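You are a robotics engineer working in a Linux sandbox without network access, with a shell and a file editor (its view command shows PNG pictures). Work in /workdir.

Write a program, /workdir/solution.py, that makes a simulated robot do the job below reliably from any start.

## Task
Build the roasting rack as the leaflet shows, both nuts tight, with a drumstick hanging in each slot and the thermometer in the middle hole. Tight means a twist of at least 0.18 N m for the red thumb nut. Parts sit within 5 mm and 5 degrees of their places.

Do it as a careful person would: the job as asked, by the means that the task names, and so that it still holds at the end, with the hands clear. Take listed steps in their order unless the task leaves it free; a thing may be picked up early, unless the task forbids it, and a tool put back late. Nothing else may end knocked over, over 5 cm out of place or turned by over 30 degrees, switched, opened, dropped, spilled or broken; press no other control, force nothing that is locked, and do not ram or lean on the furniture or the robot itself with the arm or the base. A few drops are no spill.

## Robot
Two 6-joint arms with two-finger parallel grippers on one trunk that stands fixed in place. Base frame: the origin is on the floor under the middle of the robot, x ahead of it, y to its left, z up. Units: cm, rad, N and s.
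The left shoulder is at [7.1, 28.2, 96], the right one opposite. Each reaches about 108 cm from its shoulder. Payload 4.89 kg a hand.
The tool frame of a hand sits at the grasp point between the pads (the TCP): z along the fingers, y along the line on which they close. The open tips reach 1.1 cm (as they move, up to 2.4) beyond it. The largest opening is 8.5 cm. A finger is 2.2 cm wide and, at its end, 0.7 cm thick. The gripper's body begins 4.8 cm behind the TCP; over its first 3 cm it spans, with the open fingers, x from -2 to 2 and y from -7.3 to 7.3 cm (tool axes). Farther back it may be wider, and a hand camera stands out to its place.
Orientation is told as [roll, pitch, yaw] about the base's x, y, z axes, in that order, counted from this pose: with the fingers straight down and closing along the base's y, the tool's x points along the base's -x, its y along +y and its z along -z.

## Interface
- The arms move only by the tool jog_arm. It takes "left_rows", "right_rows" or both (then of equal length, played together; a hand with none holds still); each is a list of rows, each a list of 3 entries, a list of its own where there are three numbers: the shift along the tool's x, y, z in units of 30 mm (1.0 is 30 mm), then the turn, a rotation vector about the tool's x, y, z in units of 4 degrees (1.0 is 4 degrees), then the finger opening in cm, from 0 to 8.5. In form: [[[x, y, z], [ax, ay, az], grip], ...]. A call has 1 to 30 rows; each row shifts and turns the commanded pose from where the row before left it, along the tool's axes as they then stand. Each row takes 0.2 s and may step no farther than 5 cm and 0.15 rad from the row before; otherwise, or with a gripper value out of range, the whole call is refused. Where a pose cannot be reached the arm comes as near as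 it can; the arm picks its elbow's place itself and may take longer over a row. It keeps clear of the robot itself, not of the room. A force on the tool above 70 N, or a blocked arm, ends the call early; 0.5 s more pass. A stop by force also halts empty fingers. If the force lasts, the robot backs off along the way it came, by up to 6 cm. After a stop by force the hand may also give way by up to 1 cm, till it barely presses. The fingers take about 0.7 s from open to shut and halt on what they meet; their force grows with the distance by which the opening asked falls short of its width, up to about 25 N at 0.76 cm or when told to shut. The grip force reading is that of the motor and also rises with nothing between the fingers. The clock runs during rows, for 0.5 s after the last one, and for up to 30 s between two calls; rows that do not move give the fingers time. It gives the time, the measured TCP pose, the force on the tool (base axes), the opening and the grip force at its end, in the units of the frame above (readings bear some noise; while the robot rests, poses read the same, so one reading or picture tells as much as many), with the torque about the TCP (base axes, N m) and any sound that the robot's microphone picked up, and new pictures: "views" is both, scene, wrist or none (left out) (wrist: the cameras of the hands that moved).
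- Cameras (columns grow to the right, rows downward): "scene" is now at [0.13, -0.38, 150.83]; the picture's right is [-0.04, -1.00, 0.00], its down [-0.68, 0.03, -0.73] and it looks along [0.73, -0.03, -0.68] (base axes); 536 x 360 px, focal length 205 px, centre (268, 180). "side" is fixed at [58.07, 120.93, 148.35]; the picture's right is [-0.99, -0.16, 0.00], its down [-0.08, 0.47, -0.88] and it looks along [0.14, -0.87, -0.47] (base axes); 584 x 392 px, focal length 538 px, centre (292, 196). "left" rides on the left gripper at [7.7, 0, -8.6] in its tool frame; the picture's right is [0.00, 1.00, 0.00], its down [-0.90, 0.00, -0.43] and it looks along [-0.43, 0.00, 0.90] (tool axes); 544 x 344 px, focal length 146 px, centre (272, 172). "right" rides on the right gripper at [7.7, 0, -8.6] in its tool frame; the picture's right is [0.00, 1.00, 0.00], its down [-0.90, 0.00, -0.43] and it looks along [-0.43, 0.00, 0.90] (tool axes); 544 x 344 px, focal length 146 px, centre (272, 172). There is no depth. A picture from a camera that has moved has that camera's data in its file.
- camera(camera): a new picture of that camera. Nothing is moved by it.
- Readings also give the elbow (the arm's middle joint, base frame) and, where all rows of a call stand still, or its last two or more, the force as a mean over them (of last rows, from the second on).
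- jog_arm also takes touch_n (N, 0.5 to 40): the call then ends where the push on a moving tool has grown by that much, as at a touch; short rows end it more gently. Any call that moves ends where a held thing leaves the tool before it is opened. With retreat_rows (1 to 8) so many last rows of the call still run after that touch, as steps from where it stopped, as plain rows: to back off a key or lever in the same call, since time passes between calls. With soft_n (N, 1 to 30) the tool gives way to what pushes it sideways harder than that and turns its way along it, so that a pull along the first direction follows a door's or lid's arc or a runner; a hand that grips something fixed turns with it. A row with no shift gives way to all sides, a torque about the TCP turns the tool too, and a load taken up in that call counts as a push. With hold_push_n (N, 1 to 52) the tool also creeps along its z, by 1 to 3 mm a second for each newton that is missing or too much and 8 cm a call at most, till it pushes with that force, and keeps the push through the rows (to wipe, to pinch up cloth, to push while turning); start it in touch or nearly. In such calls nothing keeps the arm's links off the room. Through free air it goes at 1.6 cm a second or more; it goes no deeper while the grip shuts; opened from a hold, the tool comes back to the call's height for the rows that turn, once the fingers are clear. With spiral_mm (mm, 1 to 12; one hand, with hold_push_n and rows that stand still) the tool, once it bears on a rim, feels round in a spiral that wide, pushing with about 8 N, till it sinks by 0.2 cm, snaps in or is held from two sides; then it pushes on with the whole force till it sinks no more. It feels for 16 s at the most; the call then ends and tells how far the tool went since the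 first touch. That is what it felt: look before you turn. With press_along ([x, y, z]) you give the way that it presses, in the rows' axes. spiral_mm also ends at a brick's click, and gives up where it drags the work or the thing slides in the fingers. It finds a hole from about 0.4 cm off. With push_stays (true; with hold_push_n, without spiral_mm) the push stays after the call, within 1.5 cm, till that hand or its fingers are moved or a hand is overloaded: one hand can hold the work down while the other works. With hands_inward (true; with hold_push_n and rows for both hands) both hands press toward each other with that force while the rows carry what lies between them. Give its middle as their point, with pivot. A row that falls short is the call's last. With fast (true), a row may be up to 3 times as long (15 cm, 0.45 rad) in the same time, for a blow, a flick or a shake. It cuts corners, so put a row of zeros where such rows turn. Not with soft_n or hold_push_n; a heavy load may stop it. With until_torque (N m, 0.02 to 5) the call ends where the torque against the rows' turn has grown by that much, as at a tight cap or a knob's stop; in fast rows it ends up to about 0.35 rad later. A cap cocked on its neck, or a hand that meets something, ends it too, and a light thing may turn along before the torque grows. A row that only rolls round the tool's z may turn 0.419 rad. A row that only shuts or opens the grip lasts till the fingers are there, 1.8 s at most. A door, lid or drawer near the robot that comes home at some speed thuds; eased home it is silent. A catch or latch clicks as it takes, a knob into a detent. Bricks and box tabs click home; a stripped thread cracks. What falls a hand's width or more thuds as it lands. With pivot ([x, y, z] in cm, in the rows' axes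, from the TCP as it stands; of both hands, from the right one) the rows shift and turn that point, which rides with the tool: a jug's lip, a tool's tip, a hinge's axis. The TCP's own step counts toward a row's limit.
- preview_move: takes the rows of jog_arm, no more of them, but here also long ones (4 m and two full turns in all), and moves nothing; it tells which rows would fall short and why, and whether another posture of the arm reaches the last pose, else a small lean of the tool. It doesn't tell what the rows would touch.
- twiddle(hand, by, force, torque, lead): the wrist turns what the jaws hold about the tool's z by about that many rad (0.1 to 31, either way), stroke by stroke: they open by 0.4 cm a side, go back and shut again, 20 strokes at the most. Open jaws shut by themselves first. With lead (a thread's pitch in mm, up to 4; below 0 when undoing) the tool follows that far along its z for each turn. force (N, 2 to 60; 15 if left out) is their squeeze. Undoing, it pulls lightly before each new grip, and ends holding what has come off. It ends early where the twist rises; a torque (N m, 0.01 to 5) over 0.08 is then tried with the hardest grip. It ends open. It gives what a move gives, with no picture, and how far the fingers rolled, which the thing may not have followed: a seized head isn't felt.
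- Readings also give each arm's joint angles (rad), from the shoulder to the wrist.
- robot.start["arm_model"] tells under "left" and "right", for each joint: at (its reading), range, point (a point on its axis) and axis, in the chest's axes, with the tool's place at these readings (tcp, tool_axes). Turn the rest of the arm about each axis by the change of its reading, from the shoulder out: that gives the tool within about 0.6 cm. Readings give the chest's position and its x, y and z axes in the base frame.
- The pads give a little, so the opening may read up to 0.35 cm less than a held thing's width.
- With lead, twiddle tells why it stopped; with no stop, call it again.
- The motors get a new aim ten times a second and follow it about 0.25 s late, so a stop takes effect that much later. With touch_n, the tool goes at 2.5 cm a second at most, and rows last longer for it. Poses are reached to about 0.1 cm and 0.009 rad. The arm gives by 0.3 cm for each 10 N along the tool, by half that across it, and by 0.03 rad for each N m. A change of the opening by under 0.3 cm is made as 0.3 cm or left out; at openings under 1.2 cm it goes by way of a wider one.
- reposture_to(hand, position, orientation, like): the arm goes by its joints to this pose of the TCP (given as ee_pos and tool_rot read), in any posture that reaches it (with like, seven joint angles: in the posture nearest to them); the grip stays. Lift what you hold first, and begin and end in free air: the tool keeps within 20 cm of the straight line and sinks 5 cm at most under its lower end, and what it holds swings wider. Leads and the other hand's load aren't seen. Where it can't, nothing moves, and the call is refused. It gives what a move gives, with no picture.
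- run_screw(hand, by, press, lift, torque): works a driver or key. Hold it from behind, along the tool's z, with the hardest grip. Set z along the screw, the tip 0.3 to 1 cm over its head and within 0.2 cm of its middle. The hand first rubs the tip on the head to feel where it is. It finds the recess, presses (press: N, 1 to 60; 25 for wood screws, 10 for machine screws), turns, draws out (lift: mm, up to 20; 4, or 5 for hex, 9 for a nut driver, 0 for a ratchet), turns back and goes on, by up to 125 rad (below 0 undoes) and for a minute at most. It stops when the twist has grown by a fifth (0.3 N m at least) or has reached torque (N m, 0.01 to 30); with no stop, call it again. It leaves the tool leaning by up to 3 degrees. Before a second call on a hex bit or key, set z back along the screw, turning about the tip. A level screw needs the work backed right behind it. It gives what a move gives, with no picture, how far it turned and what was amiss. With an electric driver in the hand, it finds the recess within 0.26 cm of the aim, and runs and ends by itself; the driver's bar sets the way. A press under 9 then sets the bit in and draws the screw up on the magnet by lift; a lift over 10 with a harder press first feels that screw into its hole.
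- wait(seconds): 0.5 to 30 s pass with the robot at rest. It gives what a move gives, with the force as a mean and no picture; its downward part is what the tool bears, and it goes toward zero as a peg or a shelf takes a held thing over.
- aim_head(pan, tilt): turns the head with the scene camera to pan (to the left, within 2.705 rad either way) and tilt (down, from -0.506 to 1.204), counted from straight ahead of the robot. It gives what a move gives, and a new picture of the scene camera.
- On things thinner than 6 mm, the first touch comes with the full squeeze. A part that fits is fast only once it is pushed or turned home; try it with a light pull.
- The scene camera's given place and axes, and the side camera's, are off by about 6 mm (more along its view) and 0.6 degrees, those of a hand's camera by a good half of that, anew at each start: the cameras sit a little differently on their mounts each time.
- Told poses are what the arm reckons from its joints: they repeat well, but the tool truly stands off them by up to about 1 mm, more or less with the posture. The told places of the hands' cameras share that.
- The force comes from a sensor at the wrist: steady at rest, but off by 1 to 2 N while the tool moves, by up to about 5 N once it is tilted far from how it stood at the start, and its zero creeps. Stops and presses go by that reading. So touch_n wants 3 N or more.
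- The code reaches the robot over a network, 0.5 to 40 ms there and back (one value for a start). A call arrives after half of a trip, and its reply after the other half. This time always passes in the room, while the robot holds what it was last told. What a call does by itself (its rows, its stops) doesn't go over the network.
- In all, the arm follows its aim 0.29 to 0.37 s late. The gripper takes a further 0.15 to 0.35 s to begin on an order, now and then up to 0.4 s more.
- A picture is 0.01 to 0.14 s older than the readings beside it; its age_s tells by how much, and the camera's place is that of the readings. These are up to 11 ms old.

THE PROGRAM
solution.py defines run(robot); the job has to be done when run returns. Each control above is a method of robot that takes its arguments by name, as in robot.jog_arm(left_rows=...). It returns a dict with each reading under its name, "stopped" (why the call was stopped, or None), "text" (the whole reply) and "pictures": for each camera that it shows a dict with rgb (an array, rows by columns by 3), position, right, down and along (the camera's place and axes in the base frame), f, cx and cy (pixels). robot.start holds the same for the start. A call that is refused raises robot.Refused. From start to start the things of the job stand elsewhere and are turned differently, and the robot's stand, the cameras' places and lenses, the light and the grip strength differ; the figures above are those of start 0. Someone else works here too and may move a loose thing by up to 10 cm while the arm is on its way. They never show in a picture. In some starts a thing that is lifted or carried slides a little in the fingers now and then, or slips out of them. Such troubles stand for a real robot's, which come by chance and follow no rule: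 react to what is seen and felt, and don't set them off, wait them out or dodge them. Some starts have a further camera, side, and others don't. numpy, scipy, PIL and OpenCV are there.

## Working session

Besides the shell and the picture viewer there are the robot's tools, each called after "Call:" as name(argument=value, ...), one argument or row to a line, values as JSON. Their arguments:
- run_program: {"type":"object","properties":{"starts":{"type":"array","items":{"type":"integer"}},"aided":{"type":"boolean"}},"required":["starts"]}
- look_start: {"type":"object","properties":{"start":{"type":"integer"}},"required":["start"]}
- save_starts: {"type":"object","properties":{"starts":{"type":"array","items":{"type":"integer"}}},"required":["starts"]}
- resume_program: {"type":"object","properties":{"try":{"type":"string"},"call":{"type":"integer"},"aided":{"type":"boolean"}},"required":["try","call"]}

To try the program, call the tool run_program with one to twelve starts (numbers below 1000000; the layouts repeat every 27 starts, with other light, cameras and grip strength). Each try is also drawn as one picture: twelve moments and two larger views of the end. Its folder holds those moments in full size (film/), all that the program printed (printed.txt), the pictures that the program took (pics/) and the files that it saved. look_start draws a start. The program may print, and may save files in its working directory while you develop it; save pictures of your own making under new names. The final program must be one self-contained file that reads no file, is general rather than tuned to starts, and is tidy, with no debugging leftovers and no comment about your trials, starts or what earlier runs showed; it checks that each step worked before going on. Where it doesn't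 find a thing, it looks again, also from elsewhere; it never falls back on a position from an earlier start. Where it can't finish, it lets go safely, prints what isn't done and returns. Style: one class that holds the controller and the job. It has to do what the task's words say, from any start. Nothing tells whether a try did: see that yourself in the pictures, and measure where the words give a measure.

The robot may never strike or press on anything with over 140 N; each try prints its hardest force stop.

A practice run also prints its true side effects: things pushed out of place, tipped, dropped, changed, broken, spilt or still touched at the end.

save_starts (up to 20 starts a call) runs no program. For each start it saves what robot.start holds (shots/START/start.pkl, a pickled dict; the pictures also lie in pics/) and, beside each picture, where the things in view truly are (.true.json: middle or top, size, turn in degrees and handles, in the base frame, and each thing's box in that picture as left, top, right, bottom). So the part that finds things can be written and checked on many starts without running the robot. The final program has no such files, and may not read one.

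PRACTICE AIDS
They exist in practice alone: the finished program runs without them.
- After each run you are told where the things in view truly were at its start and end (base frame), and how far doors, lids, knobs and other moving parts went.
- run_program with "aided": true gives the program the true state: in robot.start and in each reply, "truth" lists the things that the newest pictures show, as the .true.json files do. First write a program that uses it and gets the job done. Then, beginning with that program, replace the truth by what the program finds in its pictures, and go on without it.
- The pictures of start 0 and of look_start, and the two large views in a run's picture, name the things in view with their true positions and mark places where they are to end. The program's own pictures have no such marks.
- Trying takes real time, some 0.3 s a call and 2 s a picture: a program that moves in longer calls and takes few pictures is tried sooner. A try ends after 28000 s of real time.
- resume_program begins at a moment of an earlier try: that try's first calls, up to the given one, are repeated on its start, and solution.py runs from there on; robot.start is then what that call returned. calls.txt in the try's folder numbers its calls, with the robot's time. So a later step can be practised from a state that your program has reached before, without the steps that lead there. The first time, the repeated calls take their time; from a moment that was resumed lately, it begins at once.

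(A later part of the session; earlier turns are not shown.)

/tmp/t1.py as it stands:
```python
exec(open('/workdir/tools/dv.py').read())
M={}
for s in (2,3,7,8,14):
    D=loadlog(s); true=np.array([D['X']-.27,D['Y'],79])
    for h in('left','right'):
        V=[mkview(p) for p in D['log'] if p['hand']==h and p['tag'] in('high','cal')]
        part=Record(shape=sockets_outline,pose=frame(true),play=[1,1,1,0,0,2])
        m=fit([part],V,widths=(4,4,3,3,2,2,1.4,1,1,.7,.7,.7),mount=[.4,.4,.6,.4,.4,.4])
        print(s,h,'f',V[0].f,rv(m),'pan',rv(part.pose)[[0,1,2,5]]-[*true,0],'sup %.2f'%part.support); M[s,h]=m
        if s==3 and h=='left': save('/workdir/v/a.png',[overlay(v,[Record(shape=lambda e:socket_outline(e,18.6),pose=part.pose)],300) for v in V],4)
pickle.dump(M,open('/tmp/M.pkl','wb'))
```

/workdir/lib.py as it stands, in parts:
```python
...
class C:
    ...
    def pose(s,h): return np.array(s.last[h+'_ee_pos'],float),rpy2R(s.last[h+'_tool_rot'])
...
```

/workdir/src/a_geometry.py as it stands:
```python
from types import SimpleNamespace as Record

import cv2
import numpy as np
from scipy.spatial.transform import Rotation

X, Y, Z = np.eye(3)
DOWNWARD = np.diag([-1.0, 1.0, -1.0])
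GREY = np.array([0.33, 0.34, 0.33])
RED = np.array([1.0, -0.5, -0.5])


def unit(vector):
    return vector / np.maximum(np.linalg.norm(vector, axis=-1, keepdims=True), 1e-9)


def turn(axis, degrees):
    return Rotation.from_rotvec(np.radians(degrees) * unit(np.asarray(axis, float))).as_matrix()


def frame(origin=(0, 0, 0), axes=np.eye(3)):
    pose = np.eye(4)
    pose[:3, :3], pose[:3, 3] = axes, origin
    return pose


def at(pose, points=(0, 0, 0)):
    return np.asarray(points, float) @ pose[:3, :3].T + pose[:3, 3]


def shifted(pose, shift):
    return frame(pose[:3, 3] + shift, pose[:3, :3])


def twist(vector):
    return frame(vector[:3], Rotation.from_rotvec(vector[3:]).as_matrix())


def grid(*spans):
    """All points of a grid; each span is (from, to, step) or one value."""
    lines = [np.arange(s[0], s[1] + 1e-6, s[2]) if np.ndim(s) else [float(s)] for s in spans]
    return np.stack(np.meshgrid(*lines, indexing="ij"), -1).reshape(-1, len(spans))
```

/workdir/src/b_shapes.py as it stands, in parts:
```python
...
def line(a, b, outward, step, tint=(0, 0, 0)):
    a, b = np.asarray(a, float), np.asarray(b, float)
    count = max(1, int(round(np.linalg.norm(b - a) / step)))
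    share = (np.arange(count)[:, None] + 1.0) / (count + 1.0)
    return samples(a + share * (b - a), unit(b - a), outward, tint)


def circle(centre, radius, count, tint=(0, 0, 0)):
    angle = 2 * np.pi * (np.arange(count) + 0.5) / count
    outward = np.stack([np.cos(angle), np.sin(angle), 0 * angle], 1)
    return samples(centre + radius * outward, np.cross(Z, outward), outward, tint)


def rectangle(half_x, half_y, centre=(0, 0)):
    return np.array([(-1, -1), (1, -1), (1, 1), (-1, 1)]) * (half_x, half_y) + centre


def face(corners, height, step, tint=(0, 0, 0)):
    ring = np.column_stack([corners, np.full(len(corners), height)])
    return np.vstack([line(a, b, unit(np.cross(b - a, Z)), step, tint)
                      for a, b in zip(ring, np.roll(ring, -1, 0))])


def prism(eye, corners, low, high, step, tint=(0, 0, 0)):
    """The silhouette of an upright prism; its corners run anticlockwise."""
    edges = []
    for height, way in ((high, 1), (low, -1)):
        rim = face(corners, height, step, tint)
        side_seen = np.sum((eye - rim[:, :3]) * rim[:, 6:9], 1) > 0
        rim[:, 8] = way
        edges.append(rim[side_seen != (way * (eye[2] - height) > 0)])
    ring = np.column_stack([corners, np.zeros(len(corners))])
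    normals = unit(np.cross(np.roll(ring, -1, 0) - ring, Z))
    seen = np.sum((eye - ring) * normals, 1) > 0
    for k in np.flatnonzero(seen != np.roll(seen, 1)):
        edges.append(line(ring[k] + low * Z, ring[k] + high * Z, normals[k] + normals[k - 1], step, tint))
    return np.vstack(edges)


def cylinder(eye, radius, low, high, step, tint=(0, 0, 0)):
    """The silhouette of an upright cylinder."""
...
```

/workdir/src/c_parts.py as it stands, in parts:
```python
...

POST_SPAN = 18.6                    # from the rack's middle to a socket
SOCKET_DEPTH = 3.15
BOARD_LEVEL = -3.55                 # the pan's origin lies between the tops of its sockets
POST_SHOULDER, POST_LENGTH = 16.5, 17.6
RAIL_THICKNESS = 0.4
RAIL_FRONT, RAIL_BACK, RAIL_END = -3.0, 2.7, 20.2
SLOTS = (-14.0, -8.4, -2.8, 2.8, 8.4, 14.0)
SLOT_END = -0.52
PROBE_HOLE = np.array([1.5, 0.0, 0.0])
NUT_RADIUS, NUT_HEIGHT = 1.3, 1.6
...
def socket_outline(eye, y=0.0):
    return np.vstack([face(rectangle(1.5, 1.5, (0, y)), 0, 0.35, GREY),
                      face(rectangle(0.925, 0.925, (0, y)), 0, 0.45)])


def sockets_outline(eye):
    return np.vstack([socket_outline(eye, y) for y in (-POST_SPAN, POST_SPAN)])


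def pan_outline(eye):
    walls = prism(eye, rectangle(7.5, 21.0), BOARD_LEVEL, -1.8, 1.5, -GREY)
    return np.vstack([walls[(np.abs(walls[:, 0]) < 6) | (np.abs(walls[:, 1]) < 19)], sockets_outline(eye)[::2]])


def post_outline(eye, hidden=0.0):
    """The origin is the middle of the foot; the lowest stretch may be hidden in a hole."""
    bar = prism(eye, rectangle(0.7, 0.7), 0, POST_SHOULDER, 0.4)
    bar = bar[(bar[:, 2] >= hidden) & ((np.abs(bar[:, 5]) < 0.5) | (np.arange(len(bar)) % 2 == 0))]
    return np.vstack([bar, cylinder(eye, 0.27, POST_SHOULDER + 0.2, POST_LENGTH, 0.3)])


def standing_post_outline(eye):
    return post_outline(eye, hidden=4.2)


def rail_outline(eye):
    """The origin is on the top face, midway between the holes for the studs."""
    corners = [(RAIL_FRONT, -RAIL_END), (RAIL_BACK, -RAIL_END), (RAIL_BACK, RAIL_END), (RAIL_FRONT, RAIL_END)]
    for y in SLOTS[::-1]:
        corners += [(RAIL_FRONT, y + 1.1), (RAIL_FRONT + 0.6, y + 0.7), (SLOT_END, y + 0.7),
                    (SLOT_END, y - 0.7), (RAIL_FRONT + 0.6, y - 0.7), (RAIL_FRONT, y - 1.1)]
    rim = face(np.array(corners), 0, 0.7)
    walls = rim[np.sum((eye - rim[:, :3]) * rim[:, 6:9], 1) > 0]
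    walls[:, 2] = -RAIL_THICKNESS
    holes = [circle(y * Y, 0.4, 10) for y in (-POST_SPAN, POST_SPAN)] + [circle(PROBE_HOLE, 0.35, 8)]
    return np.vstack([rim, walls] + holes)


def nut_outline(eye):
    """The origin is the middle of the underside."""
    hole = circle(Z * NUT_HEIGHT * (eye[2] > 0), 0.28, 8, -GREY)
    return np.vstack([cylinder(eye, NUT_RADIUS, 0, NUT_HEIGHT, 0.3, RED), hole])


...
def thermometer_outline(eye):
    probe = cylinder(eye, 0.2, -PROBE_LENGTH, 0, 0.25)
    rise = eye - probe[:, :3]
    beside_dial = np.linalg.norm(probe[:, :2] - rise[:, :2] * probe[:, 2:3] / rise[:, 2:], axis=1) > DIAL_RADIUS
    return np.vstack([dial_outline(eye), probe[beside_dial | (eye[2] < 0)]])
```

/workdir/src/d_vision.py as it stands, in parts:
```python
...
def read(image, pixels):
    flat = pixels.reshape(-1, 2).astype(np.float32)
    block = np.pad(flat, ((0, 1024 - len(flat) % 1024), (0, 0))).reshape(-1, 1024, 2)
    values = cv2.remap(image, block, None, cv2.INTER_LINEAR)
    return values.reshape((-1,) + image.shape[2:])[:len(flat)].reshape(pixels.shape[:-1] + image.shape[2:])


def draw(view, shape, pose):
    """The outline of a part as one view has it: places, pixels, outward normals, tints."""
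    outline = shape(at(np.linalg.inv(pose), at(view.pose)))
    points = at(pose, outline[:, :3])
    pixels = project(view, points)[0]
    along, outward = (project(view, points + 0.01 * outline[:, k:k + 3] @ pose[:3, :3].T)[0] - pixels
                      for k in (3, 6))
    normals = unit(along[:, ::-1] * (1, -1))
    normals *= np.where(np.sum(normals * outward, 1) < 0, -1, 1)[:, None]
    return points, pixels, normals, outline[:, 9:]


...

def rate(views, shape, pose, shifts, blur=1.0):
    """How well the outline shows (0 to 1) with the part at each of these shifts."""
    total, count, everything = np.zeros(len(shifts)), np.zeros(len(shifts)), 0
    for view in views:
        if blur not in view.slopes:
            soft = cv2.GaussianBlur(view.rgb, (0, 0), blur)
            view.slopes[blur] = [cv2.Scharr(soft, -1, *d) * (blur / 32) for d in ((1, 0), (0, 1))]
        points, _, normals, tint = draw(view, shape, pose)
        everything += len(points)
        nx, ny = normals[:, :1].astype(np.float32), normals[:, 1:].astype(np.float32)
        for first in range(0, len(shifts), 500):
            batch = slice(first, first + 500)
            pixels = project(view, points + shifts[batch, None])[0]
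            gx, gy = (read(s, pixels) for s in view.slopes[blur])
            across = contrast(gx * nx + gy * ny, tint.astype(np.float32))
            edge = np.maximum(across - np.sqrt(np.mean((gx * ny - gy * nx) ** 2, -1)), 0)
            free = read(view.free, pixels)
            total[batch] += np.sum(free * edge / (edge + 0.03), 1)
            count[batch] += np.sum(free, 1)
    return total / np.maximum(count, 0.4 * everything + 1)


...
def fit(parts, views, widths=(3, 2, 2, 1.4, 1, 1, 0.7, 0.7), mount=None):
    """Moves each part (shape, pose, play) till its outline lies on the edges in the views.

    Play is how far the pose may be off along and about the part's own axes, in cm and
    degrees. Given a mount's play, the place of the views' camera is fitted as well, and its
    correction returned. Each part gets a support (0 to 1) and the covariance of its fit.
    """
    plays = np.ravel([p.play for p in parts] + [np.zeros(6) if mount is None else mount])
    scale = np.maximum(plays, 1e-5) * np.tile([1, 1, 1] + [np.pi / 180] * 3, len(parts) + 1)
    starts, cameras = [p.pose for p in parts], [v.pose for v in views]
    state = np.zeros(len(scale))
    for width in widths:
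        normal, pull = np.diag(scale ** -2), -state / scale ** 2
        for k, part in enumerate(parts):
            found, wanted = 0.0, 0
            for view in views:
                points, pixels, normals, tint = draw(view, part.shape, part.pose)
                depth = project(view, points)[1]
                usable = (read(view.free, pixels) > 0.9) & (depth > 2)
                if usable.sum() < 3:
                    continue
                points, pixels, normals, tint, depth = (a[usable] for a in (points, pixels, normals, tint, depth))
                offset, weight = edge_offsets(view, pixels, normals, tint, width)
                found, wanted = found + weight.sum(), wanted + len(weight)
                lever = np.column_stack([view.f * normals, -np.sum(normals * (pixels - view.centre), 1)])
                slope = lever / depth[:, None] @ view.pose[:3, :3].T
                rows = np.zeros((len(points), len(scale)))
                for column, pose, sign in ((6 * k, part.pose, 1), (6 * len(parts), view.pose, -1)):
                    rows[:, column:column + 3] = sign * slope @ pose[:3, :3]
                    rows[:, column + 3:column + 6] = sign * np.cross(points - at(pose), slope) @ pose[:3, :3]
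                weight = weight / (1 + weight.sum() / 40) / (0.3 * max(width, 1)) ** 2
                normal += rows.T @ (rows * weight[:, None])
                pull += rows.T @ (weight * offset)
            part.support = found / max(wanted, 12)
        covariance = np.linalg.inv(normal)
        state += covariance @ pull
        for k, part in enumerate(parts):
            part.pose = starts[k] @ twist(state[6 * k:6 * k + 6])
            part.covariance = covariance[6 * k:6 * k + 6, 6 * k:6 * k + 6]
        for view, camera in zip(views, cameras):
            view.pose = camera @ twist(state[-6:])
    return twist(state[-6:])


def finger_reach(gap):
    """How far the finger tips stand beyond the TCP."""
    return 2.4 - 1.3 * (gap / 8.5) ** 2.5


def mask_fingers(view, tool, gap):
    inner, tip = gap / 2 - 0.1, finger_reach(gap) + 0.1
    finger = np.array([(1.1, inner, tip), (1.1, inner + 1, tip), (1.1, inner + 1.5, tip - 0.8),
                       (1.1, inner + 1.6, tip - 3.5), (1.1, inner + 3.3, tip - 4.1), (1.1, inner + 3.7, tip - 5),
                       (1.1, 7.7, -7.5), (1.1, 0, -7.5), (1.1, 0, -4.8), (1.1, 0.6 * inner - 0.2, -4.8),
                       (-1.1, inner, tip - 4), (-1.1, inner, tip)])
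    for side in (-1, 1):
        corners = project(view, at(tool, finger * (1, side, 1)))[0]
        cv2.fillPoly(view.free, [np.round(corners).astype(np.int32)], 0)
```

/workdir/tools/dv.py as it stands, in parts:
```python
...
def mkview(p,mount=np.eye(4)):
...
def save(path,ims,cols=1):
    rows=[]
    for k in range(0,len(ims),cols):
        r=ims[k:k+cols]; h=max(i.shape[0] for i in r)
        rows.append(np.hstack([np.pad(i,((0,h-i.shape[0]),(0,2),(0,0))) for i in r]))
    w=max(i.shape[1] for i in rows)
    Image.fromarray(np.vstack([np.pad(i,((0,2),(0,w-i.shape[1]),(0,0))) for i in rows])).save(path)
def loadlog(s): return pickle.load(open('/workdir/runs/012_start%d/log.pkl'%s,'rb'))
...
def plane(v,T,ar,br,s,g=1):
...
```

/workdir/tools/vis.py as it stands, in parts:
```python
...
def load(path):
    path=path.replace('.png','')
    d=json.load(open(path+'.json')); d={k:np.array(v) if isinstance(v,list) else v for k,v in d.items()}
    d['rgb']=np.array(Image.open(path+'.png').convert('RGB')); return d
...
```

View /workdir/v/a.png

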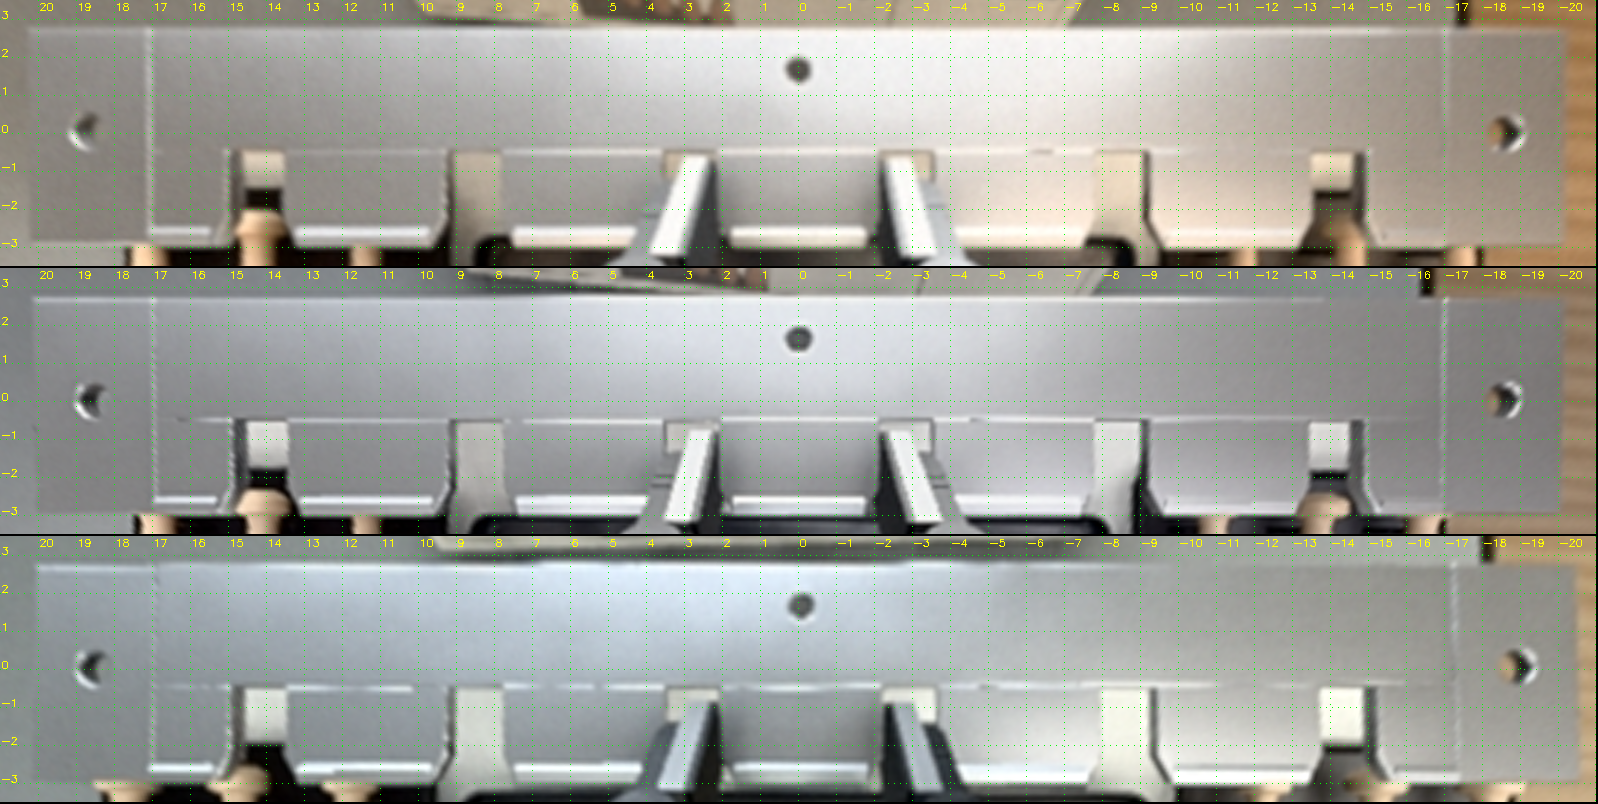

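```bash
cd /workdir; python - <<'E'
s=open('src/c_parts.py').read()
s=s.replace("POST_SPAN = 18.6  ","POST_SPAN = 18.62 ").replace("-3.0, 2.7, 20.2","-2.97, 2.73, 20.2").replace("(-14.0, -8.4, -2.8, 2.8, 8.4, 14.0)","(-14.1, -8.46, -2.82, 2.82, 8.46, 14.1)").replace("[1.5, 0.0, 0.0]","[1.62, 0.0, 0.0]").replace("SLOT_END = -0.52","SLOT_END = -0.5").replace("BOARD_LEVEL = -3.55","BOARD_LEVEL = -3.6 ").replace("SOCKET_DEPTH = 3.15","SOCKET_DEPTH = 3.2")
s=s.replace("""    return np.vstack([face(rectangle(1.5, 1.5, (0, y)), 0, 0.35, GREY),
                      face(rectangle(0.925, 0.925, (0, y)), 0, 0.45)])""","""    return face(rectangle(1.46, 1.46, (0, y)), 0, 0.25, GREY)""")
s=s.replace("rectangle(7.5, 21.0), BOARD_LEVEL, -1.8","rectangle(7.45, 20.9, (0.3, 0)), BOARD_LEVEL, -1.9").replace("sockets_outline(eye)[::2]","sockets_outline(eye)[::3]")
open('src/c_parts.py','w').write(s)
import json,glob
for k in range(27):
    T={}
    for f in glob.glob('shots/%d/pics/*.true.json'%k):
        d=json.load(open(f)); d=d if isinstance(d,list) else d.get('things',d)
        for t in d: T[(t['name'],tuple(t.get('centre',[0])))]=t
    r=[t for t in T.values() if 'rail' in t['name']][0]['centre']; X,Y=round(r[0]-17)+4.5,round(r[1])
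    print(k,X,Y,[(round(t['centre'][0]-X,1),round(t['centre'][1]-Y,1),t['centre'][2],t['tilt']) for t in T.values() if 'nut' in t['name']],[(round(t['centre'][0]-X,1),round(t['centre'][1]-Y,1),t['yaw']) for t in T.values() if 'rack leaf' in t['name']])
E
python /tmp/t1.py; python /tmp/t3.py | tail -32
```

```text
0 84.5 1 [(-17.6, -0.5, 76.2, 0), (-16.5, -15.7, 76.2, 0)] []
1 89.5 1 [(-19.6, -8.6, 76.2, 0), (-17.4, -33.4, 76.2, 0)] []
2 84.5 1 [(-16.7, -32.0, 76.2, 0), (-14.3, -6.4, 76.2, 0)] []
3 84.5 6 [(-10.7, -15.7, 76.2, 0), (-18.1, -15.8, 76.2, 0)] []
4 84.5 11 [(-18.8, 4.4, 76.2, 0), (-16.9, -1.2, 76.2, 0)] []
5 89.5 -4 [(14.8, -29.1, 76.2, 0), (-18.1, -21.1, 76.2, 0)] []
6 84.5 11 [(-11.6, -8.4, 76.2, 0), (14.7, -23.8, 76.2, 0)] []
7 84.5 -4 [(-12.0, -5.8, 76.2, 0), (-19.2, -14.3, 76.2, 0)] []
8 89.5 -4 [(-12.1, -6.8, 76.2, 0), (-16.7, -10.0, 76.2, 0)] []
9 84.5 6 [(-15.5, -11.5, 76.2, 0), (16.1, -28.6, 76.2, 0)] []
10 84.5 -4 [(-12.9, -13.9, 76.2, 0), (-11.8, -43.3, 76.2, 0)] []
11 84.5 -4 [(-15.2, 2.8, 76.2, 0), (-12.7, -12.1, 76.2, 0)] []
12 84.5 6 [(-16.0, 4.8, 76.2, 0), (-19.1, -39.1, 76.2, 0)] []
13 84.5 1 [(-16.4, -4.4, 76.2, 0), (-11.3, -17.7, 76.2, 0)] []
14 89.5 6 [(-18.5, -31.5, 76.2, 0), (-19.1, 1.6, 76.2, 0)] []
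15 84.5 6 [(-14.2, -8.2, 76.2, 0), (-14.0, -15.1, 76.2, 0)] []
16 89.5 -4 [(-12.2, -27.2, 76.2, 0), (-18.8, -21.7, 76.2, 0)] []
17 84.5 6 [(-10.3, -28.6, 76.2, 0), (-16.0, -11.7, 76.2, 0)] []
18 84.5 1 [(-13.6, -31.4, 76.2, 0), (-21.0, -36.8, 75.2, 90)] []
19 89.5 6 [(-10.1, -24.1, 76.2, 0), (-18.7, -23.1, 76.2, 0)] []
20 84.5 -4 [(-19.5, -20.6, 76.2, 0), (16.4, -24.7, 76.2, 0)] []
21 89.5 6 [(-16.3, -5.4, 76.2, 0), (-12.7, -18.4, 76.2, 0)] []
22 84.5 11 [(-21.3, -10.3, 75.2, 90), (-11.4, -18.3, 76.2, 0)] []
23 84.5 1 [(-14.6, -11.7, 76.2, 0), (-13.3, -26.6, 76.2, 0)] []
24 84.5 1 [(-10.9, -18.7, 76.2, 0), (-13.3, -9.9, 76.2, 0)] []
25 89.5 -4 [(-17.2, 4.3, 76.2, 0), (-9.4, -27.7, 76.2, 0)] []
26 89.5 11 [(-12.0, 2.6, 76.2, 0), (-17.4, 1.7, 76.2, 0)] []
2 left f 145.7 [ 0.33 -0.06  0.47  0.23 -0.3  -0.11] pan [ 0.04  0.08 -0.01  0.03] sup 0.66
2 right f 145.7 [-0.37  0.04 -0.8   0.47 -0.1   0.14] pan [-0.   -0.03 -0.14  0.01] sup 0.81
3 left f 145.7 [-0.33  0.24  0.32  0.39  0.02  0.23] pan [-0.01 -0.06 -0.06 -0.03] sup 0.74
3 right f 145.7 [ 0.09 -0.18  0.21 -0.56  0.05 -0.49] pan [ 0.02  0.07 -0.09 -0.17] sup 0.68
7 left f 145.7 [-0.4  -0.71 -0.22 -0.15  0.08  0.14] pan [-0.02  0.02  0.01  0.01] sup 0.73
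7 right f 145.7 [ 0.18  0.46 -0.36  0.14 -0.17  0.3 ] pan [ 0.08 -0.03  0.09 -0.01] sup 0.72
8 left f 145.7 [ 0.04  0.02 -0.2  -0.06  0.11 -0.09] pan [ 0.04 -0.03 -0.11  0.01] sup 0.79
8 right f 145.7 [-0.06 -0.26  0.06 -0.28  0.2   0.02] pan [-0.16  0.16 -0.01  0.13] sup 0.65
14 left f 145.7 [ 0.19  0.47 -0.12  0.4   0.   -0.19] pan [-0.03 -0.09 -0.02  0.02] sup 0.64
14 right f 145.7 [ 0.17 -0.15  0.04 -0.08 -0.05  0.13] pan [ 0.09 -0.04 -0.08 -0.06] sup 0.78
2 rail0 [-0.04  0.12  0.06 -0.09  2.33 -0.05] 0.42 0
2 rail1 [-0.05  0.11  0.14 -0.05 -0.39  0.1 ] 0.49 0
2 rail2 [-0.05  0.11  0.09 -0.32 -0.36  0.07] 0.46 0
3 rail0 [-0.07 -0.08  0.04 -0.08  2.28  0.01] 0.50 0
3 rail1 [-0.06 -0.03  0.09 -0.13 -0.18  0.03] 0.53 0
3 rail2 [-0.03 -0.07  0.14  0.13 -0.67  0.04] 0.53 0
7 rail0 [ 0.02 -0.05  0.15  0.16  1.69  0.16] 0.48 0
7 rail1 [-0.02 -0.15  0.19  0.5  -0.1   0.23] 0.51 0
7 rail2 [-0.07 -0.08  0.22  0.36  0.    0.25] 0.50 0
8 rail0 [-0.17  0.06  0.08  0.01  1.78  0.03] 0.45 0
8 rail1 [-0.17  0.09  0.18  0.06 -0.11  0.11] 0.48 0
8 rail2 [-0.2   0.05  0.17  0.22 -0.61  0.09] 0.45 0
14 rail0 [-0.12 -0.12  0.01  0.01  1.48  0.07] 0.46 0
14 rail1 [-0.05 -0.03  0.05 -0.01  4.81  0.11] 0.47 5
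14 rail2 [-0.11 -0.12 -0.01  0.25  4.81  0.2 ] 0.44 5
front top [-0.01 -0.  ] [0.01 0.  ]
front low [0. 0.] [0.01 0.  ]
back [0.01 0.  ] [0.01 0.  ]
slotend [-0.04  0.  ] [0.03 0.  ]
slotend low [ 0.05 -0.  ] [0.02 0.  ]
end+ [ 0.  -0.2] [0.  0.1]
end- [-0.    0.15] [0.   0.07]
hole+ [ 0.04 -0.05] [0.03 0.05]
hole- [0.   0.07] [0.03 0.07]
probe [0.02 0.01] [0.01 0.02]
[[-0.07 -0.   -0.02]
 [ 0.    0.    0.  ]
 [ 0.    0.    0.  ]
 [ 0.    0.    0.  ]] [0.06 0.   0.03 0.   0.   0.   0.   0.   0.   0.   0.   0.  ]
```

```bash
cd /workdir
python - <<'E'
import sys,pickle,glob,json
sys.path.insert(0,'tools')
from vis import *
import numpy as np
ims=[]
for k in (0,1,2,3,4,5,6,7,8):
    s=pickle.load(open('shots/%d/start.pkl'%k,'rb'))
    if 'side' not in s['pictures']: continue
    c={a:np.array(b) if isinstance(b,(list,tuple)) else b for a,b in s['pictures']['side'].items()}
    p=np.array(s['left_ee_pos']); print(k,p,c['position'])
    if len(ims)<3: ims.append(plane(c,p,(-1,0,0),(0,0,1),(-10,16),(34,-4),16,2))
save('v/a.png',ims,3)
s=pickle.load(open('shots/0/start.pkl','rb'))
for j in s['arm_model']['left']['joints'] if isinstance(s['arm_model']['left'],dict) and 'joints' in s['arm_model']['left'] else [s['arm_model']['left']]: print(j)
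print([ (np.round(pickle.load(open('shots/%d/start.pkl'%k,'rb'))['left_ee_pos']).tolist(),np.round(pickle.load(open('shots/%d/start.pkl'%k,'rb'))['right_ee_pos']).tolist()) for k in range(0,27,3)])
print([ pickle.load(open('shots/%d/start.pkl'%k,'rb'))['head pan, tilt'] for k in range(0,27,3)])
E
```

```text
0 [ 67.15  33.4  106.48] [ 58.07 120.93 148.35]
1 [ 55.5  24.8 107.2] [ 62.09  93.48 123.13]
2 [ 52.02  20.99 111.85] [-19.41 -82.14 130.77]
3 [ 64.47  38.89 103.41] [ 33.07 -79.86 108.23]
4 [ 66.7   43.1  110.14] [ 39.68  93.25 131.4 ]
5 [ 56.88  17.84 110.36] [ 55.33  87.44 121.8 ]
6 [ 53.48  42.36 109.38] [ 18.22 -57.72 130.14]
7 [ 55.65  22.57 108.47] [ 32.91 -87.05 115.42]
8 [ 57.7   22.63 104.17] [ 40.62 -87.48 119.76]
{'at': [-0.07941, 0.27576, 0.0, 1.45421, 1.73014, 1.57045, -0.07871], 'range': [[-2.96706, 2.96706], [-1.65806, 1.95477], [0.0, 0.0], [0.03491, 2.86234], [-1.15192, 4.76475], [-2.96706, 2.96706], [-3.05433, 3.05433]], 'point': [[6.0, 42.0, 0.0], [7.09, 28.24, 0.0], [7.09, 28.24, 0.0], [17.59, 42.22, 40.89], [56.17, 45.29, 34.68], [57.18, 32.63, 34.68], [67.15, 33.42, 24.68]], 'axis': [[0.0, 0.0, -1.0], [-0.0793, 0.9969, 0.0], [0.0, 0.0, 0.0], [-0.0793, 0.9969, 0.0], [0.0793, -0.9969, 0.0], [0.9969, 0.0793, 0.0001], [-0.0001, 0.0004, 1.0]], 'slides': [False, False, False, False, False, False, False], 'tcp': [67.15, 33.41, 10.47], 'tool_axes': [[-1.0, -0.0007, -0.0001], [-0.0007, 1.0, -0.0004], [0.0001, -0.0004, -1.0]]}
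[([67.0, 33.0, 106.0], [53.0, -20.0, 105.0]), ([64.0, 39.0, 103.0], [63.0, -25.0, 111.0]), ([53.0, 42.0, 109.0], [54.0, -15.0, 111.0]), ([67.0, 35.0, 106.0], [53.0, -19.0, 106.0]), ([50.0, 26.0, 110.0], [54.0, -16.0, 111.0]), ([66.0, 33.0, 103.0], [54.0, -16.0, 109.0]), ([50.0, 25.0, 110.0], [59.0, -23.0, 107.0]), ([63.0, 40.0, 102.0], [60.0, -12.0, 104.0]), ([51.0, 23.0, 111.0], [65.0, -25.0, 104.0])]
[[-0.044, 0.745], [0.113, 0.775], [0.148, 0.761], [0.059, 0.66], [0.024, 0.747], [0.04, 0.74], [-0.014, 0.757], [0.033, 0.735], [-0.03, 0.749]]
```

View /workdir/v/a.png

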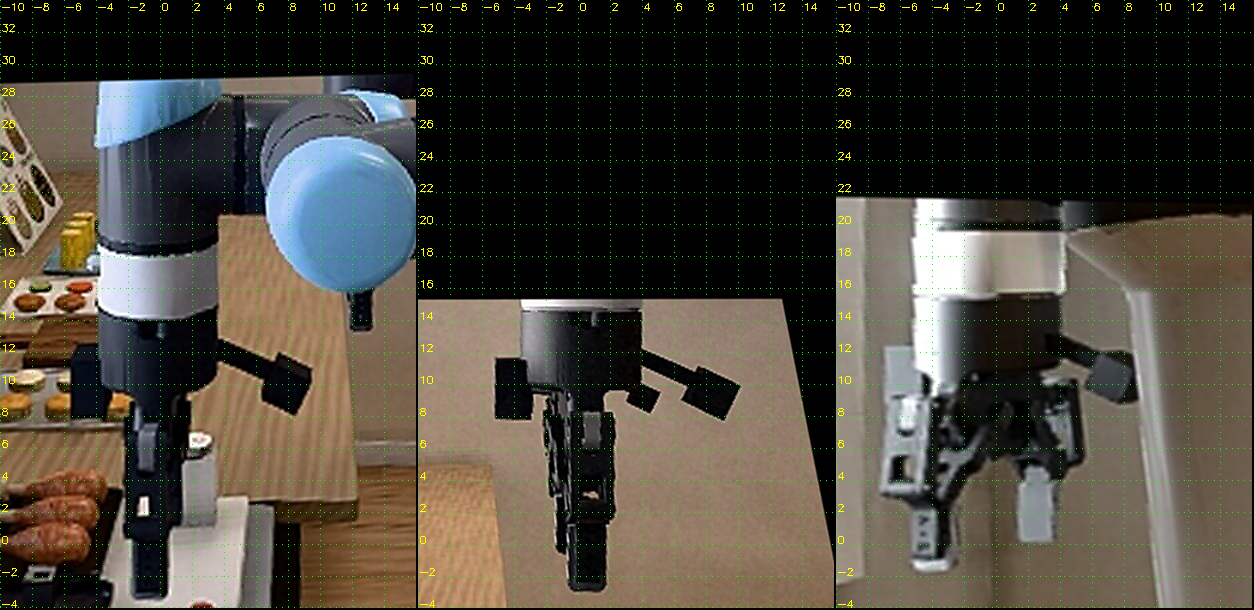

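```bash
cd /workdir; python - <<'E'
s=open('src/a_geometry.py').read()
s=s.replace("from types import SimpleNamespace as Record\n",'''"""Builds the roasting rack: posts, rail, nuts, drumsticks and thermometer.

Parts are found by fitting their outlines to the hand cameras' pictures. One hand carries
a part while the other watches, so that the part and its seat are measured together.
"""
import itertools
from types import SimpleNamespace as Record
''').replace("import numpy as np\n","import numpy as np\nfrom numpy.linalg import inv, norm\n").replace("np.linalg.norm(","norm(")
s+='''

def aim(tilt=0.0, heading=0.0, spin=0.0):
    """Tool axes: fingers down, spun about the vertical, then tilted toward the heading."""
    return turn(Z, heading) @ turn(Y, -tilt) @ turn(Z, spin) @ DOWNWARD


def swing(start, end):
    """The shortest turn from one pose to another, as a rotation vector in the first one's axes."""
    return Rotation.from_matrix(start[:3, :3].T @ end[:3, :3]).as_rotvec()


def between(start, end, step, angle, windings=0):
    """Poses on the straight way from start to end, with whole extra turns about the tool's z."""
    shift, rotation = at(end) - at(start), swing(start, end)
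    whole = norm(rotation + 2 * np.pi * windings * Z) + abs(windings) * norm(rotation[:2])
    count = int(np.ceil(max(norm(shift) / step, whole / angle, 1)))
    share = np.arange(1, count + 1)[:, None] / count
    poses = np.tile(np.eye(4), (count, 1, 1))
    poses[:, :3, 3] = at(start) + share * shift
    turns = Rotation.from_rotvec(share * rotation) * Rotation.from_rotvec(share * 2 * np.pi * windings * Z)
    poses[:, :3, :3] = start[:3, :3] @ turns.as_matrix()
    return poses


def lean(pose):
    """The angle between a pose's z and the vertical, in degrees."""
    return np.degrees(np.arccos(np.clip(pose[2, 2], -1, 1)))


def levelled(pose):
    return frame(at(pose), turn(Z, np.degrees(np.arctan2(-pose[0, 1], pose[1, 1]))))


# Solids are rounded boxes, one to a row: middle, axes, half sizes, radius.

def box(middle, half=(0, 0, 0), radius=0.0):
    return np.r_[middle, np.eye(3).ravel(), half, radius][None]


def placed(solids, pose):
    axes = pose[:3, :3] @ solids[:, 3:12].reshape(-1, 3, 3)
    return np.column_stack([at(pose, solids[:, :3]), axes.reshape(-1, 9), solids[:, 12:]])


def as_solids(balls):
    return np.column_stack([balls[:, :3], np.tile(box((0, 0, 0))[0, 3:15], (len(balls), 1)), balls[:, 3]])


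def as_balls(solids):
    balls = []
    for solid in solids:
        inner = max(solid[12:15].min(), 0.5)
        lines = [np.linspace(-h, h, int(np.ceil(2 * h / 1.3)) + 1) for h in np.maximum(solid[12:15] - inner, 0)]
        points = np.array(list(itertools.product(*lines))) @ solid[3:12].reshape(3, 3).T + solid[:3]
        balls.append(np.column_stack([points, np.full(len(points), solid[15] + inner * solid[12:15].all())]))
    return np.vstack(balls)


def in_solids(points, solids):
    axes = solids[:, 3:12].reshape(-1, 3, 3)
    local = (points @ axes.transpose(1, 0, 2).reshape(3, -1)).reshape(points.shape[:-1] + (-1, 3))
    return local - np.einsum("mi,mij->mj", solids[:, :3], axes)


def clearance(balls, solids):
    """The least distance from a set of balls (middle, radius) to the solids."""
    beyond = np.abs(in_solids(balls[..., :3], solids)) - solids[:, 12:15]
    distance = norm(np.maximum(beyond, 0), axis=-1) + np.minimum(beyond.max(-1), 0) - solids[:, 15]
    return (distance.min(-1) - balls[..., 3]).min(-1)


def hidden(eye, points, solids):
    """Which points the solids hide from the eye."""
    start = in_solids(eye, solids)
    way = in_solids(points + 0.45 * unit(eye - points), solids) - start + 1e-9
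    half = solids[:, 12:15] + 0.85 * solids[:, 15:]
    first, second = (-half - start) / way, (half - start) / way
    enter, leave = np.minimum(first, second).max(-1), np.maximum(first, second).min(-1)
    return ((enter < leave) & (enter < 1) & (enter > 0)).any(-1)


# The robot's build.

SIDE = {"left": 1, "right": -1}
OTHER = {"left": "right", "right": "left"}
UPPER_ARM, FOREARM, WRIST_OFFSET, WRIST_LINK, HAND_LENGTH = 42.5, 39.2, 13.4, 10.0, 24.2
ROLL_LIMIT = 2.94
CAMERA = frame((7.7, 0, -8.6), turn(Y, -25.5) @ turn(Z, 90))


def finger_reach(gap):
    """How far the finger tips stand beyond the TCP."""
    return 2.4 - 1.3 * (gap / 8.5) ** 2.5


def hand_balls(gap):
    inner, tip = gap / 2, finger_reach(gap)
    finger = [(x, inner + 0.35, tip - back, 0.36) for x in (-0.75, 0, 0.75) for back in (0.36, 1.1, 1.9, 2.7, 3.4)]
    finger += [(0, inner + 0.8, tip - back, 0.5) for back in (1.4, 2.3, 3.2)]
    finger += [(0, inner + 2.5, tip - 5.0, 0.9), (0, 4.3 + 0.5 * inner, tip - 6.8, 0.9),
               (0, 5.4 + 0.2 * inner, -7.0, 1.0), (0, 4.0, -8.2, 1.3), (0, 1.5, -6.9, 2.0)]
    finger += [(x, y, z, 0.9) for x in (-1.05, 1.05)
               for y, z in ((inner + 0.9, tip - 4.4), (0.6 * inner + 1.1, tip - 6.2))]
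    body = [(0, 0, -z, 4.3) for z in (12, 15, 18, 21, 24, 27)]
    body += [(-4.6, 0, -9.5, 2.3), (8.2, 0, -9.7, 2.1), (5.3, 0, -11.3, 1.2)]
    return np.vstack([finger, np.multiply(finger, (1, -1, 1, 1)), body])


def posture(hand, poses):
    """For each pose of the tool: the reach to spare, the wrist's roll and balls round the arm."""
    base = np.array([6.0, 42.0 * SIDE[hand], 96.0])
    along = poses[:, :3, 2]
    wrist = poses[:, :3, 3] - HAND_LENGTH * along - base
    bearing = np.arctan2(wrist[:, 1], wrist[:, 0]) + SIDE[hand] * np.arcsin(
        WRIST_OFFSET / np.maximum(norm(wrist[:, :2], axis=1), WRIST_OFFSET))
    ahead = np.stack([np.cos(bearing), np.sin(bearing), 0 * bearing], 1)
    left = np.cross(Z, ahead)
    link = unit(np.cross(along, left))
    hub = wrist - WRIST_LINK * link
    end = hub - left * np.sum(hub * left, 1, keepdims=True)
    span = norm(end, axis=1)
    bend = np.arccos(np.clip((span ** 2 + UPPER_ARM ** 2 - FOREARM ** 2) / (2 * span * UPPER_ARM), -1, 1))
    rise = (np.arctan2(end[:, 2], np.sum(end * ahead, 1)) + bend)[:, None]
    elbow = UPPER_ARM * (np.cos(rise) * ahead + np.sin(rise) * Z)
    inward = -SIDE[hand] * left
    chain = [(wrist, 5.0), ((wrist + hub) / 2, 5.0), (hub, 5.5), ((hub + end) / 2, 5.5), (end, 6.3),
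             (end - 3 * inward, 5.5), (elbow, 7.0), (elbow + 13.8 * inward, 7.0)]
    chain += [(end + k * (elbow - end) / 6, 5.0) for k in range(1, 6)]
    balls = np.stack([np.column_stack([base + p, np.full(len(p), r)]) for p, r in chain], 1)
    spare = np.where(np.abs(np.sum(along * left, 1)) < 0.93, UPPER_ARM + FOREARM - span, -1)
    roll = np.arctan2(np.sum(link * poses[:, :3, 1], 1), -np.sum(link * poses[:, :3, 0], 1))
    return spare, roll, balls


def carried(balls, poses):
    middles = balls[:, :3] @ poses[:, :3, :3].transpose(0, 2, 1) + poses[:, None, :3, 3]
    return np.concatenate([middles, np.broadcast_to(balls[:, 3:], middles.shape[:2] + (1,))], -1)


def sighting(target, axes, distance, right=0.0, up=8.0):
    """The pose of the tool whose camera sees the target from this far, so many degrees off centre."""
    seen = unit(np.array([np.tan(np.radians(right)), -np.tan(np.radians(up)), 1]))
    return frame(target - axes @ at(CAMERA, distance * seen), axes)
'''
open('src/a_geometry.py','w').write(s)
s=open('src/b_shapes.py').read().replace("np.linalg.norm(","norm(")
s=s.replace('''def prism(eye, corners, low, high, step, tint=(0, 0, 0)):
    """The silhouette of an upright prism; its corners run anticlockwise."""
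    edges = []
    for height, way in ((high, 1), (low, -1)):
        rim = face(corners, height, step, tint)
        side_seen = np.sum((eye - rim[:, :3]) * rim[:, 6:9], 1) > 0
        rim[:, 8] = way
        edges.append(rim[side_seen != (way * (eye[2] - height) > 0)])
''','''def against_background(eye, rim, way):
    """What belongs to the silhouette of an upper (way 1) or lower (way -1) rim."""
    side_seen = np.sum((eye - rim[:, :3]) * rim[:, 6:9], 1) > 0
    rim[:, 8] = way
    return rim[side_seen != (way * (eye[2] - rim[:, 2]) > 0)]


def prism(eye, corners, low, high, step, upright_step, tint=(0, 0, 0)):
    """The silhouette of an upright prism; its corners run anticlockwise."""
    edges = [against_background(eye, face(corners, z, step, tint), way) for z, way in ((high, 1), (low, -1))]
''').replace("edges.append(line(ring[k] + low * Z, ring[k] + high * Z, normals[k] + normals[k - 1], step, tint))","edges.append(line(ring[k] + low * Z, ring[k] + high * Z, normals[k] + normals[k - 1], upright_step, tint))")
s=s.replace('''    edges = []
    for height, way in ((high, 1), (low, -1)):
        rim = circle(height * Z, radius, max(8, int(6.3 * radius / step)), tint)
        side_seen = np.sum((eye - rim[:, :3]) * rim[:, 6:9], 1) > 0
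        rim[:, 8] = way
        edges.append(rim[side_seen != (way * (eye[2] - height) > 0)])
''','''    count = max(10, int(6.3 * radius / step))
    edges = [against_background(eye, circle(z * Z, radius, count, tint), way) for z, way in ((high, 1), (low, -1))]
''')
open('src/b_shapes.py','w').write(s)
s=open('src/d_vision.py').read().replace("np.linalg.inv(","inv(")
a=s.index("def finger_reach"); b=s.index("def mask_fingers"); s=s[:a]+s[b:]
s=s.replace('''def draw(view, shape, pose):
    """The outline of a part as one view has it: places, pixels, outward normals, tints."""
    outline = shape(at(inv(pose), at(view.pose)))
''','''def draw(view, shape, pose, blockers=None):
    """The outline of a part as one view has it: places, pixels, outward normals, tints."""
    outline = shape(at(inv(pose), at(view.pose)))
    if blockers is not None:
        outline = outline[~hidden(at(view.pose), at(pose, outline[:, :3]), np.vstack([blockers, view.other_arm]))]
''').replace("def rate(views, shape, pose, shifts, blur=1.0):","def rate(views, shape, pose, shifts, blur=1.0, blockers=None):").replace("points, _, normals, tint = draw(view, shape, pose)\n","points, _, normals, tint = draw(view, shape, pose, blockers)\n        if not len(points):\n            continue\n")
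s=s.replace("draw(view, part.shape, part.pose)","draw(view, part.shape, part.pose, part.blockers)").replace("((6 * k, part.pose, 1), (6 * len(parts), view.pose, -1))","((6 * k, part.pose @ part.hinge, 1), (6 * len(parts), view.pose, -1))")
s=s.replace("part.pose = starts[k] @ twist(state[6 * k:6 * k + 6])\n            part.covariance = covariance[6 * k:6 * k + 6, 6 * k:6 * k + 6]","part.pose = starts[k] @ part.hinge @ twist(state[6 * k:6 * k + 6]) @ inv(part.hinge)")
s=s.replace("        covariance = inv(normal)\n        state += covariance @ pull\n","        state += np.linalg.solve(normal, pull)\n")
s=s.replace('''along and about the part's own axes, in cm and
    degrees. Given a mount's play, the place of the views' camera is fitted as well, and its
    correction returned. Each part gets a support (0 to 1) and the covariance of its fit.''','''along and about the axes of the part's hinge, in cm
    and degrees. Given a mount's play, the place of the views' camera is fitted as well, and
    its correction returned. Each part gets a support (0 to 1) that tells how well it shows.''')
open('src/d_vision.py','w').write(s)
s=open('src/c_parts.py').read().replace("np.linalg.norm(","norm(")
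s=s.replace("BOARD_LEVEL, -1.9, 1.5, -GREY)","BOARD_LEVEL, -1.9, 1.5, 9, -GREY)")
s=s.replace('''def post_outline(eye, hidden=0.0):
    """The origin is the middle of the foot; the lowest stretch may be hidden in a hole."""
    bar = prism(eye, rectangle(0.7, 0.7), 0, POST_SHOULDER, 0.4)
    bar = bar[(bar[:, 2] >= hidden) & ((np.abs(bar[:, 5]) < 0.5) | (np.arange(len(bar)) % 2 == 0))]
    return np.vstack([bar, cylinder(eye, 0.27, POST_SHOULDER + 0.2, POST_LENGTH, 0.3)])


def standing_post_outline(eye):
    return post_outline(eye, hidden=4.2)
''','''def board_outline(eye):
    return face(rectangle(*BOARD), 0, 2.5, GREY)


def tray_outline(eye):
    return prism(eye, rectangle(*TRAY[:2]), 0, TRAY[2], 1.2, 9, -GREY)


def post_outline(eye):
    """The origin is the middle of the foot."""
    stud = cylinder(eye, 0.27, POST_SHOULDER + 0.2, POST_LENGTH, 0.25)
    return np.vstack([prism(eye, rectangle(0.7, 0.7), 0, POST_SHOULDER, 0.22, 0.7),
                      stud[stud[:, 2] > POST_SHOULDER + 0.3]])


def standing_post_outline(eye):
    outline = post_outline(eye)
    return outline[outline[:, 2] > 4.3]
''')
s=s.replace('''    rim = face(np.array(corners), 0, 0.7)
''','''    rim = face(np.array(corners), 0, 0.5)
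    rim = rim[(np.abs(rim[:, 4]) < 0.9) | (np.arange(len(rim)) % 2 == 0)]
''').replace("circle(y * Y, 0.4, 10)","circle(y * Y, 0.4, 12)").replace("circle(PROBE_HOLE, 0.35, 8)","circle(PROBE_HOLE, 0.35, 10)")
s=s.replace("POST_SPAN = ","BOARD, BOARD_THICKNESS = (18.5, 44.0), 1.4\nTRAY = (8.0, 10.2, 1.5)\nPOST_SPAN = ",1)
s=s.replace('''def nut_outline(eye):''','''def rack_outline(eye):
    """The rail with its posts, in the rail's axes."""
    outlines = [rail_outline(eye)]
    for y in (-POST_SPAN, POST_SPAN):
        foot = np.array([0, y, -POST_SHOULDER - RAIL_THICKNESS])
        post = standing_post_outline(eye - foot)
        post[:, :3] += foot
        outlines.append(post[(post[:, 2] < -0.5) & ~hidden(eye, post[:, :3], SOLIDS["rail"])])
    return np.vstack(outlines)


def nut_outline(eye):''')
s+='''

def dish(x, half_x, half_y, floor, height):
    walls = [box((x + s * (half_x - 0.3), 0, floor + height / 2), (0.3, half_y, height / 2)) for s in (-1, 1)]
    walls += [box((x, s * (half_y - 0.3), floor + height / 2), (half_x, 0.3, height / 2)) for s in (-1, 1)]
    return np.vstack(walls + [box((x, 0, floor), (half_x, half_y, 0.3))])


OUTLINES = {"pan": pan_outline, "board": board_outline, "tray": tray_outline, "post": post_outline,
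            "rail": rail_outline, "nut": nut_outline, "drumstick": drumstick_outline,
            "thermometer": thermometer_outline}
SOLIDS = {
    "pan": np.vstack([dish(0.3, 7.5, 21, BOARD_LEVEL, 1.7)]
                     + [box((0, y, -1.8), (1.45, 1.45, 1.75)) for y in (-POST_SPAN, POST_SPAN)]),
    "board": np.vstack([box((0, 0, -2), BOARD + (2,)), box((0, 0, -BOARD_THICKNESS - 20), (90, 150, 20)),
                        box((BOARD[0] + 13, 0, 10), (8, 24, 15))]),          # with the table and the leaflet
    "tray": dish(0, TRAY[0], TRAY[1], 0, TRAY[2]),
    "post": np.vstack([box((0, 0, 8.25), (0.7, 0.7, 8.25)), box((0, 0, 17), (0, 0, 0.35), 0.27)]),
    "post holder": box((0, 0, 1.6), (3.3, 3.6, 2.0)),
    "rail": box((-0.12, 0, -0.2), (2.85, RAIL_END, 0.2)),
    "rail rests": np.vstack([box((0, y, -1.1), (3, 0.6, 0.6)) for y in (-10.5, 10.5)]),
    "nut": box((0, 0, 0.8), (0.5, 0.5, 0.1), 0.7),
    "drumstick": np.vstack([box((0, 0, -3), (0, 0, 1.2), 2.1), box((0, 0, 0), radius=1.6),
                            box((0, 0, 3), (0, 0, 2), 0.7), box((0, 0, 5.5), radius=1.0)]),
    "thermometer": np.vstack([box((0, 0, 0.65), (1.3, 1.3, 0.05), 0.65), box((0, 0, -3.4), (0, 0, 3.2), 0.2)]),
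    "thermometer block": box((0, 0, -3.8), (2.3, 2.3, 3.7)),
}
'''
open('src/c_parts.py','w').write(s)
E
python - <<'E'
exec(open('/workdir/tools/dv.py').read())
s=pickle.load(open('/workdir/shots/0/start.pkl','rb')); p=s['pictures']['left']
T=frame(s['left_ee_pos'],DOWNWARD); print(inv(T)@frame(p['position'],np.column_stack([p['right'],p['down'],p['along']])),CAMERA)
print(posture('left',T[None]))
M=pickle.load(open('/tmp/M.pkl','rb')); D=loadlog(3); ims=[]
p=D['log'][46]; v=mkview(p,M[3,'left'])
ims.append(plane(v,frame((0,0,79.4),np.column_stack([Y,X,-Z])),(50,32),(76,65),35))
ims.append(plane(v,frame((0,0,76.9),np.column_stack([Y,X,-Z])),(52,27),(97,77),22))
p=D['log'][73]; v=mkview(p,M[3,'right'])
ims.append(plane(v,frame((0,0,82.9),np.column_stack([Y,X,-Z])),(-28,-37),(75,66),40))
save('/workdir/v/a.png',ims,3)
E
```

```text
[[-0.   -0.9  -0.43  7.76]
 [ 1.   -0.   -0.    0.07]
 [ 0.   -0.43  0.9  -8.59]
 [ 0.    0.    0.    1.  ]] [[ 0.   -0.9  -0.43  7.7 ]
 [ 1.    0.    0.    0.  ]
 [ 0.   -0.43  0.9  -8.6 ]
 [ 0.    0.    0.    1.  ]]
(array([20.62]), array([0.08]), array([[[ 67.15,  33.4 , 130.68,   5.  ],
        [ 62.17,  33.01, 130.68,   5.  ],
        [ 57.18,  32.61, 130.68,   5.5 ],
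        [ 56.65,  39.29, 130.68,   5.5 ],
        [ 56.12,  45.97, 130.68,   6.3 ],
        [ 55.89,  48.96, 130.68,   5.5 ],
        [ 17.54,  42.91, 136.89,   7.  ],
        [ 18.63,  29.16, 136.89,   7.  ],
        [ 49.69,  45.46, 131.72,   5.  ],
        [ 43.26,  44.95, 132.75,   5.  ],
        [ 36.83,  44.44, 133.79,   5.  ],
        [ 30.4 ,  43.93, 134.82,   5.  ],
        [ 23.97,  43.42, 135.86,   5.  ]]]))
```

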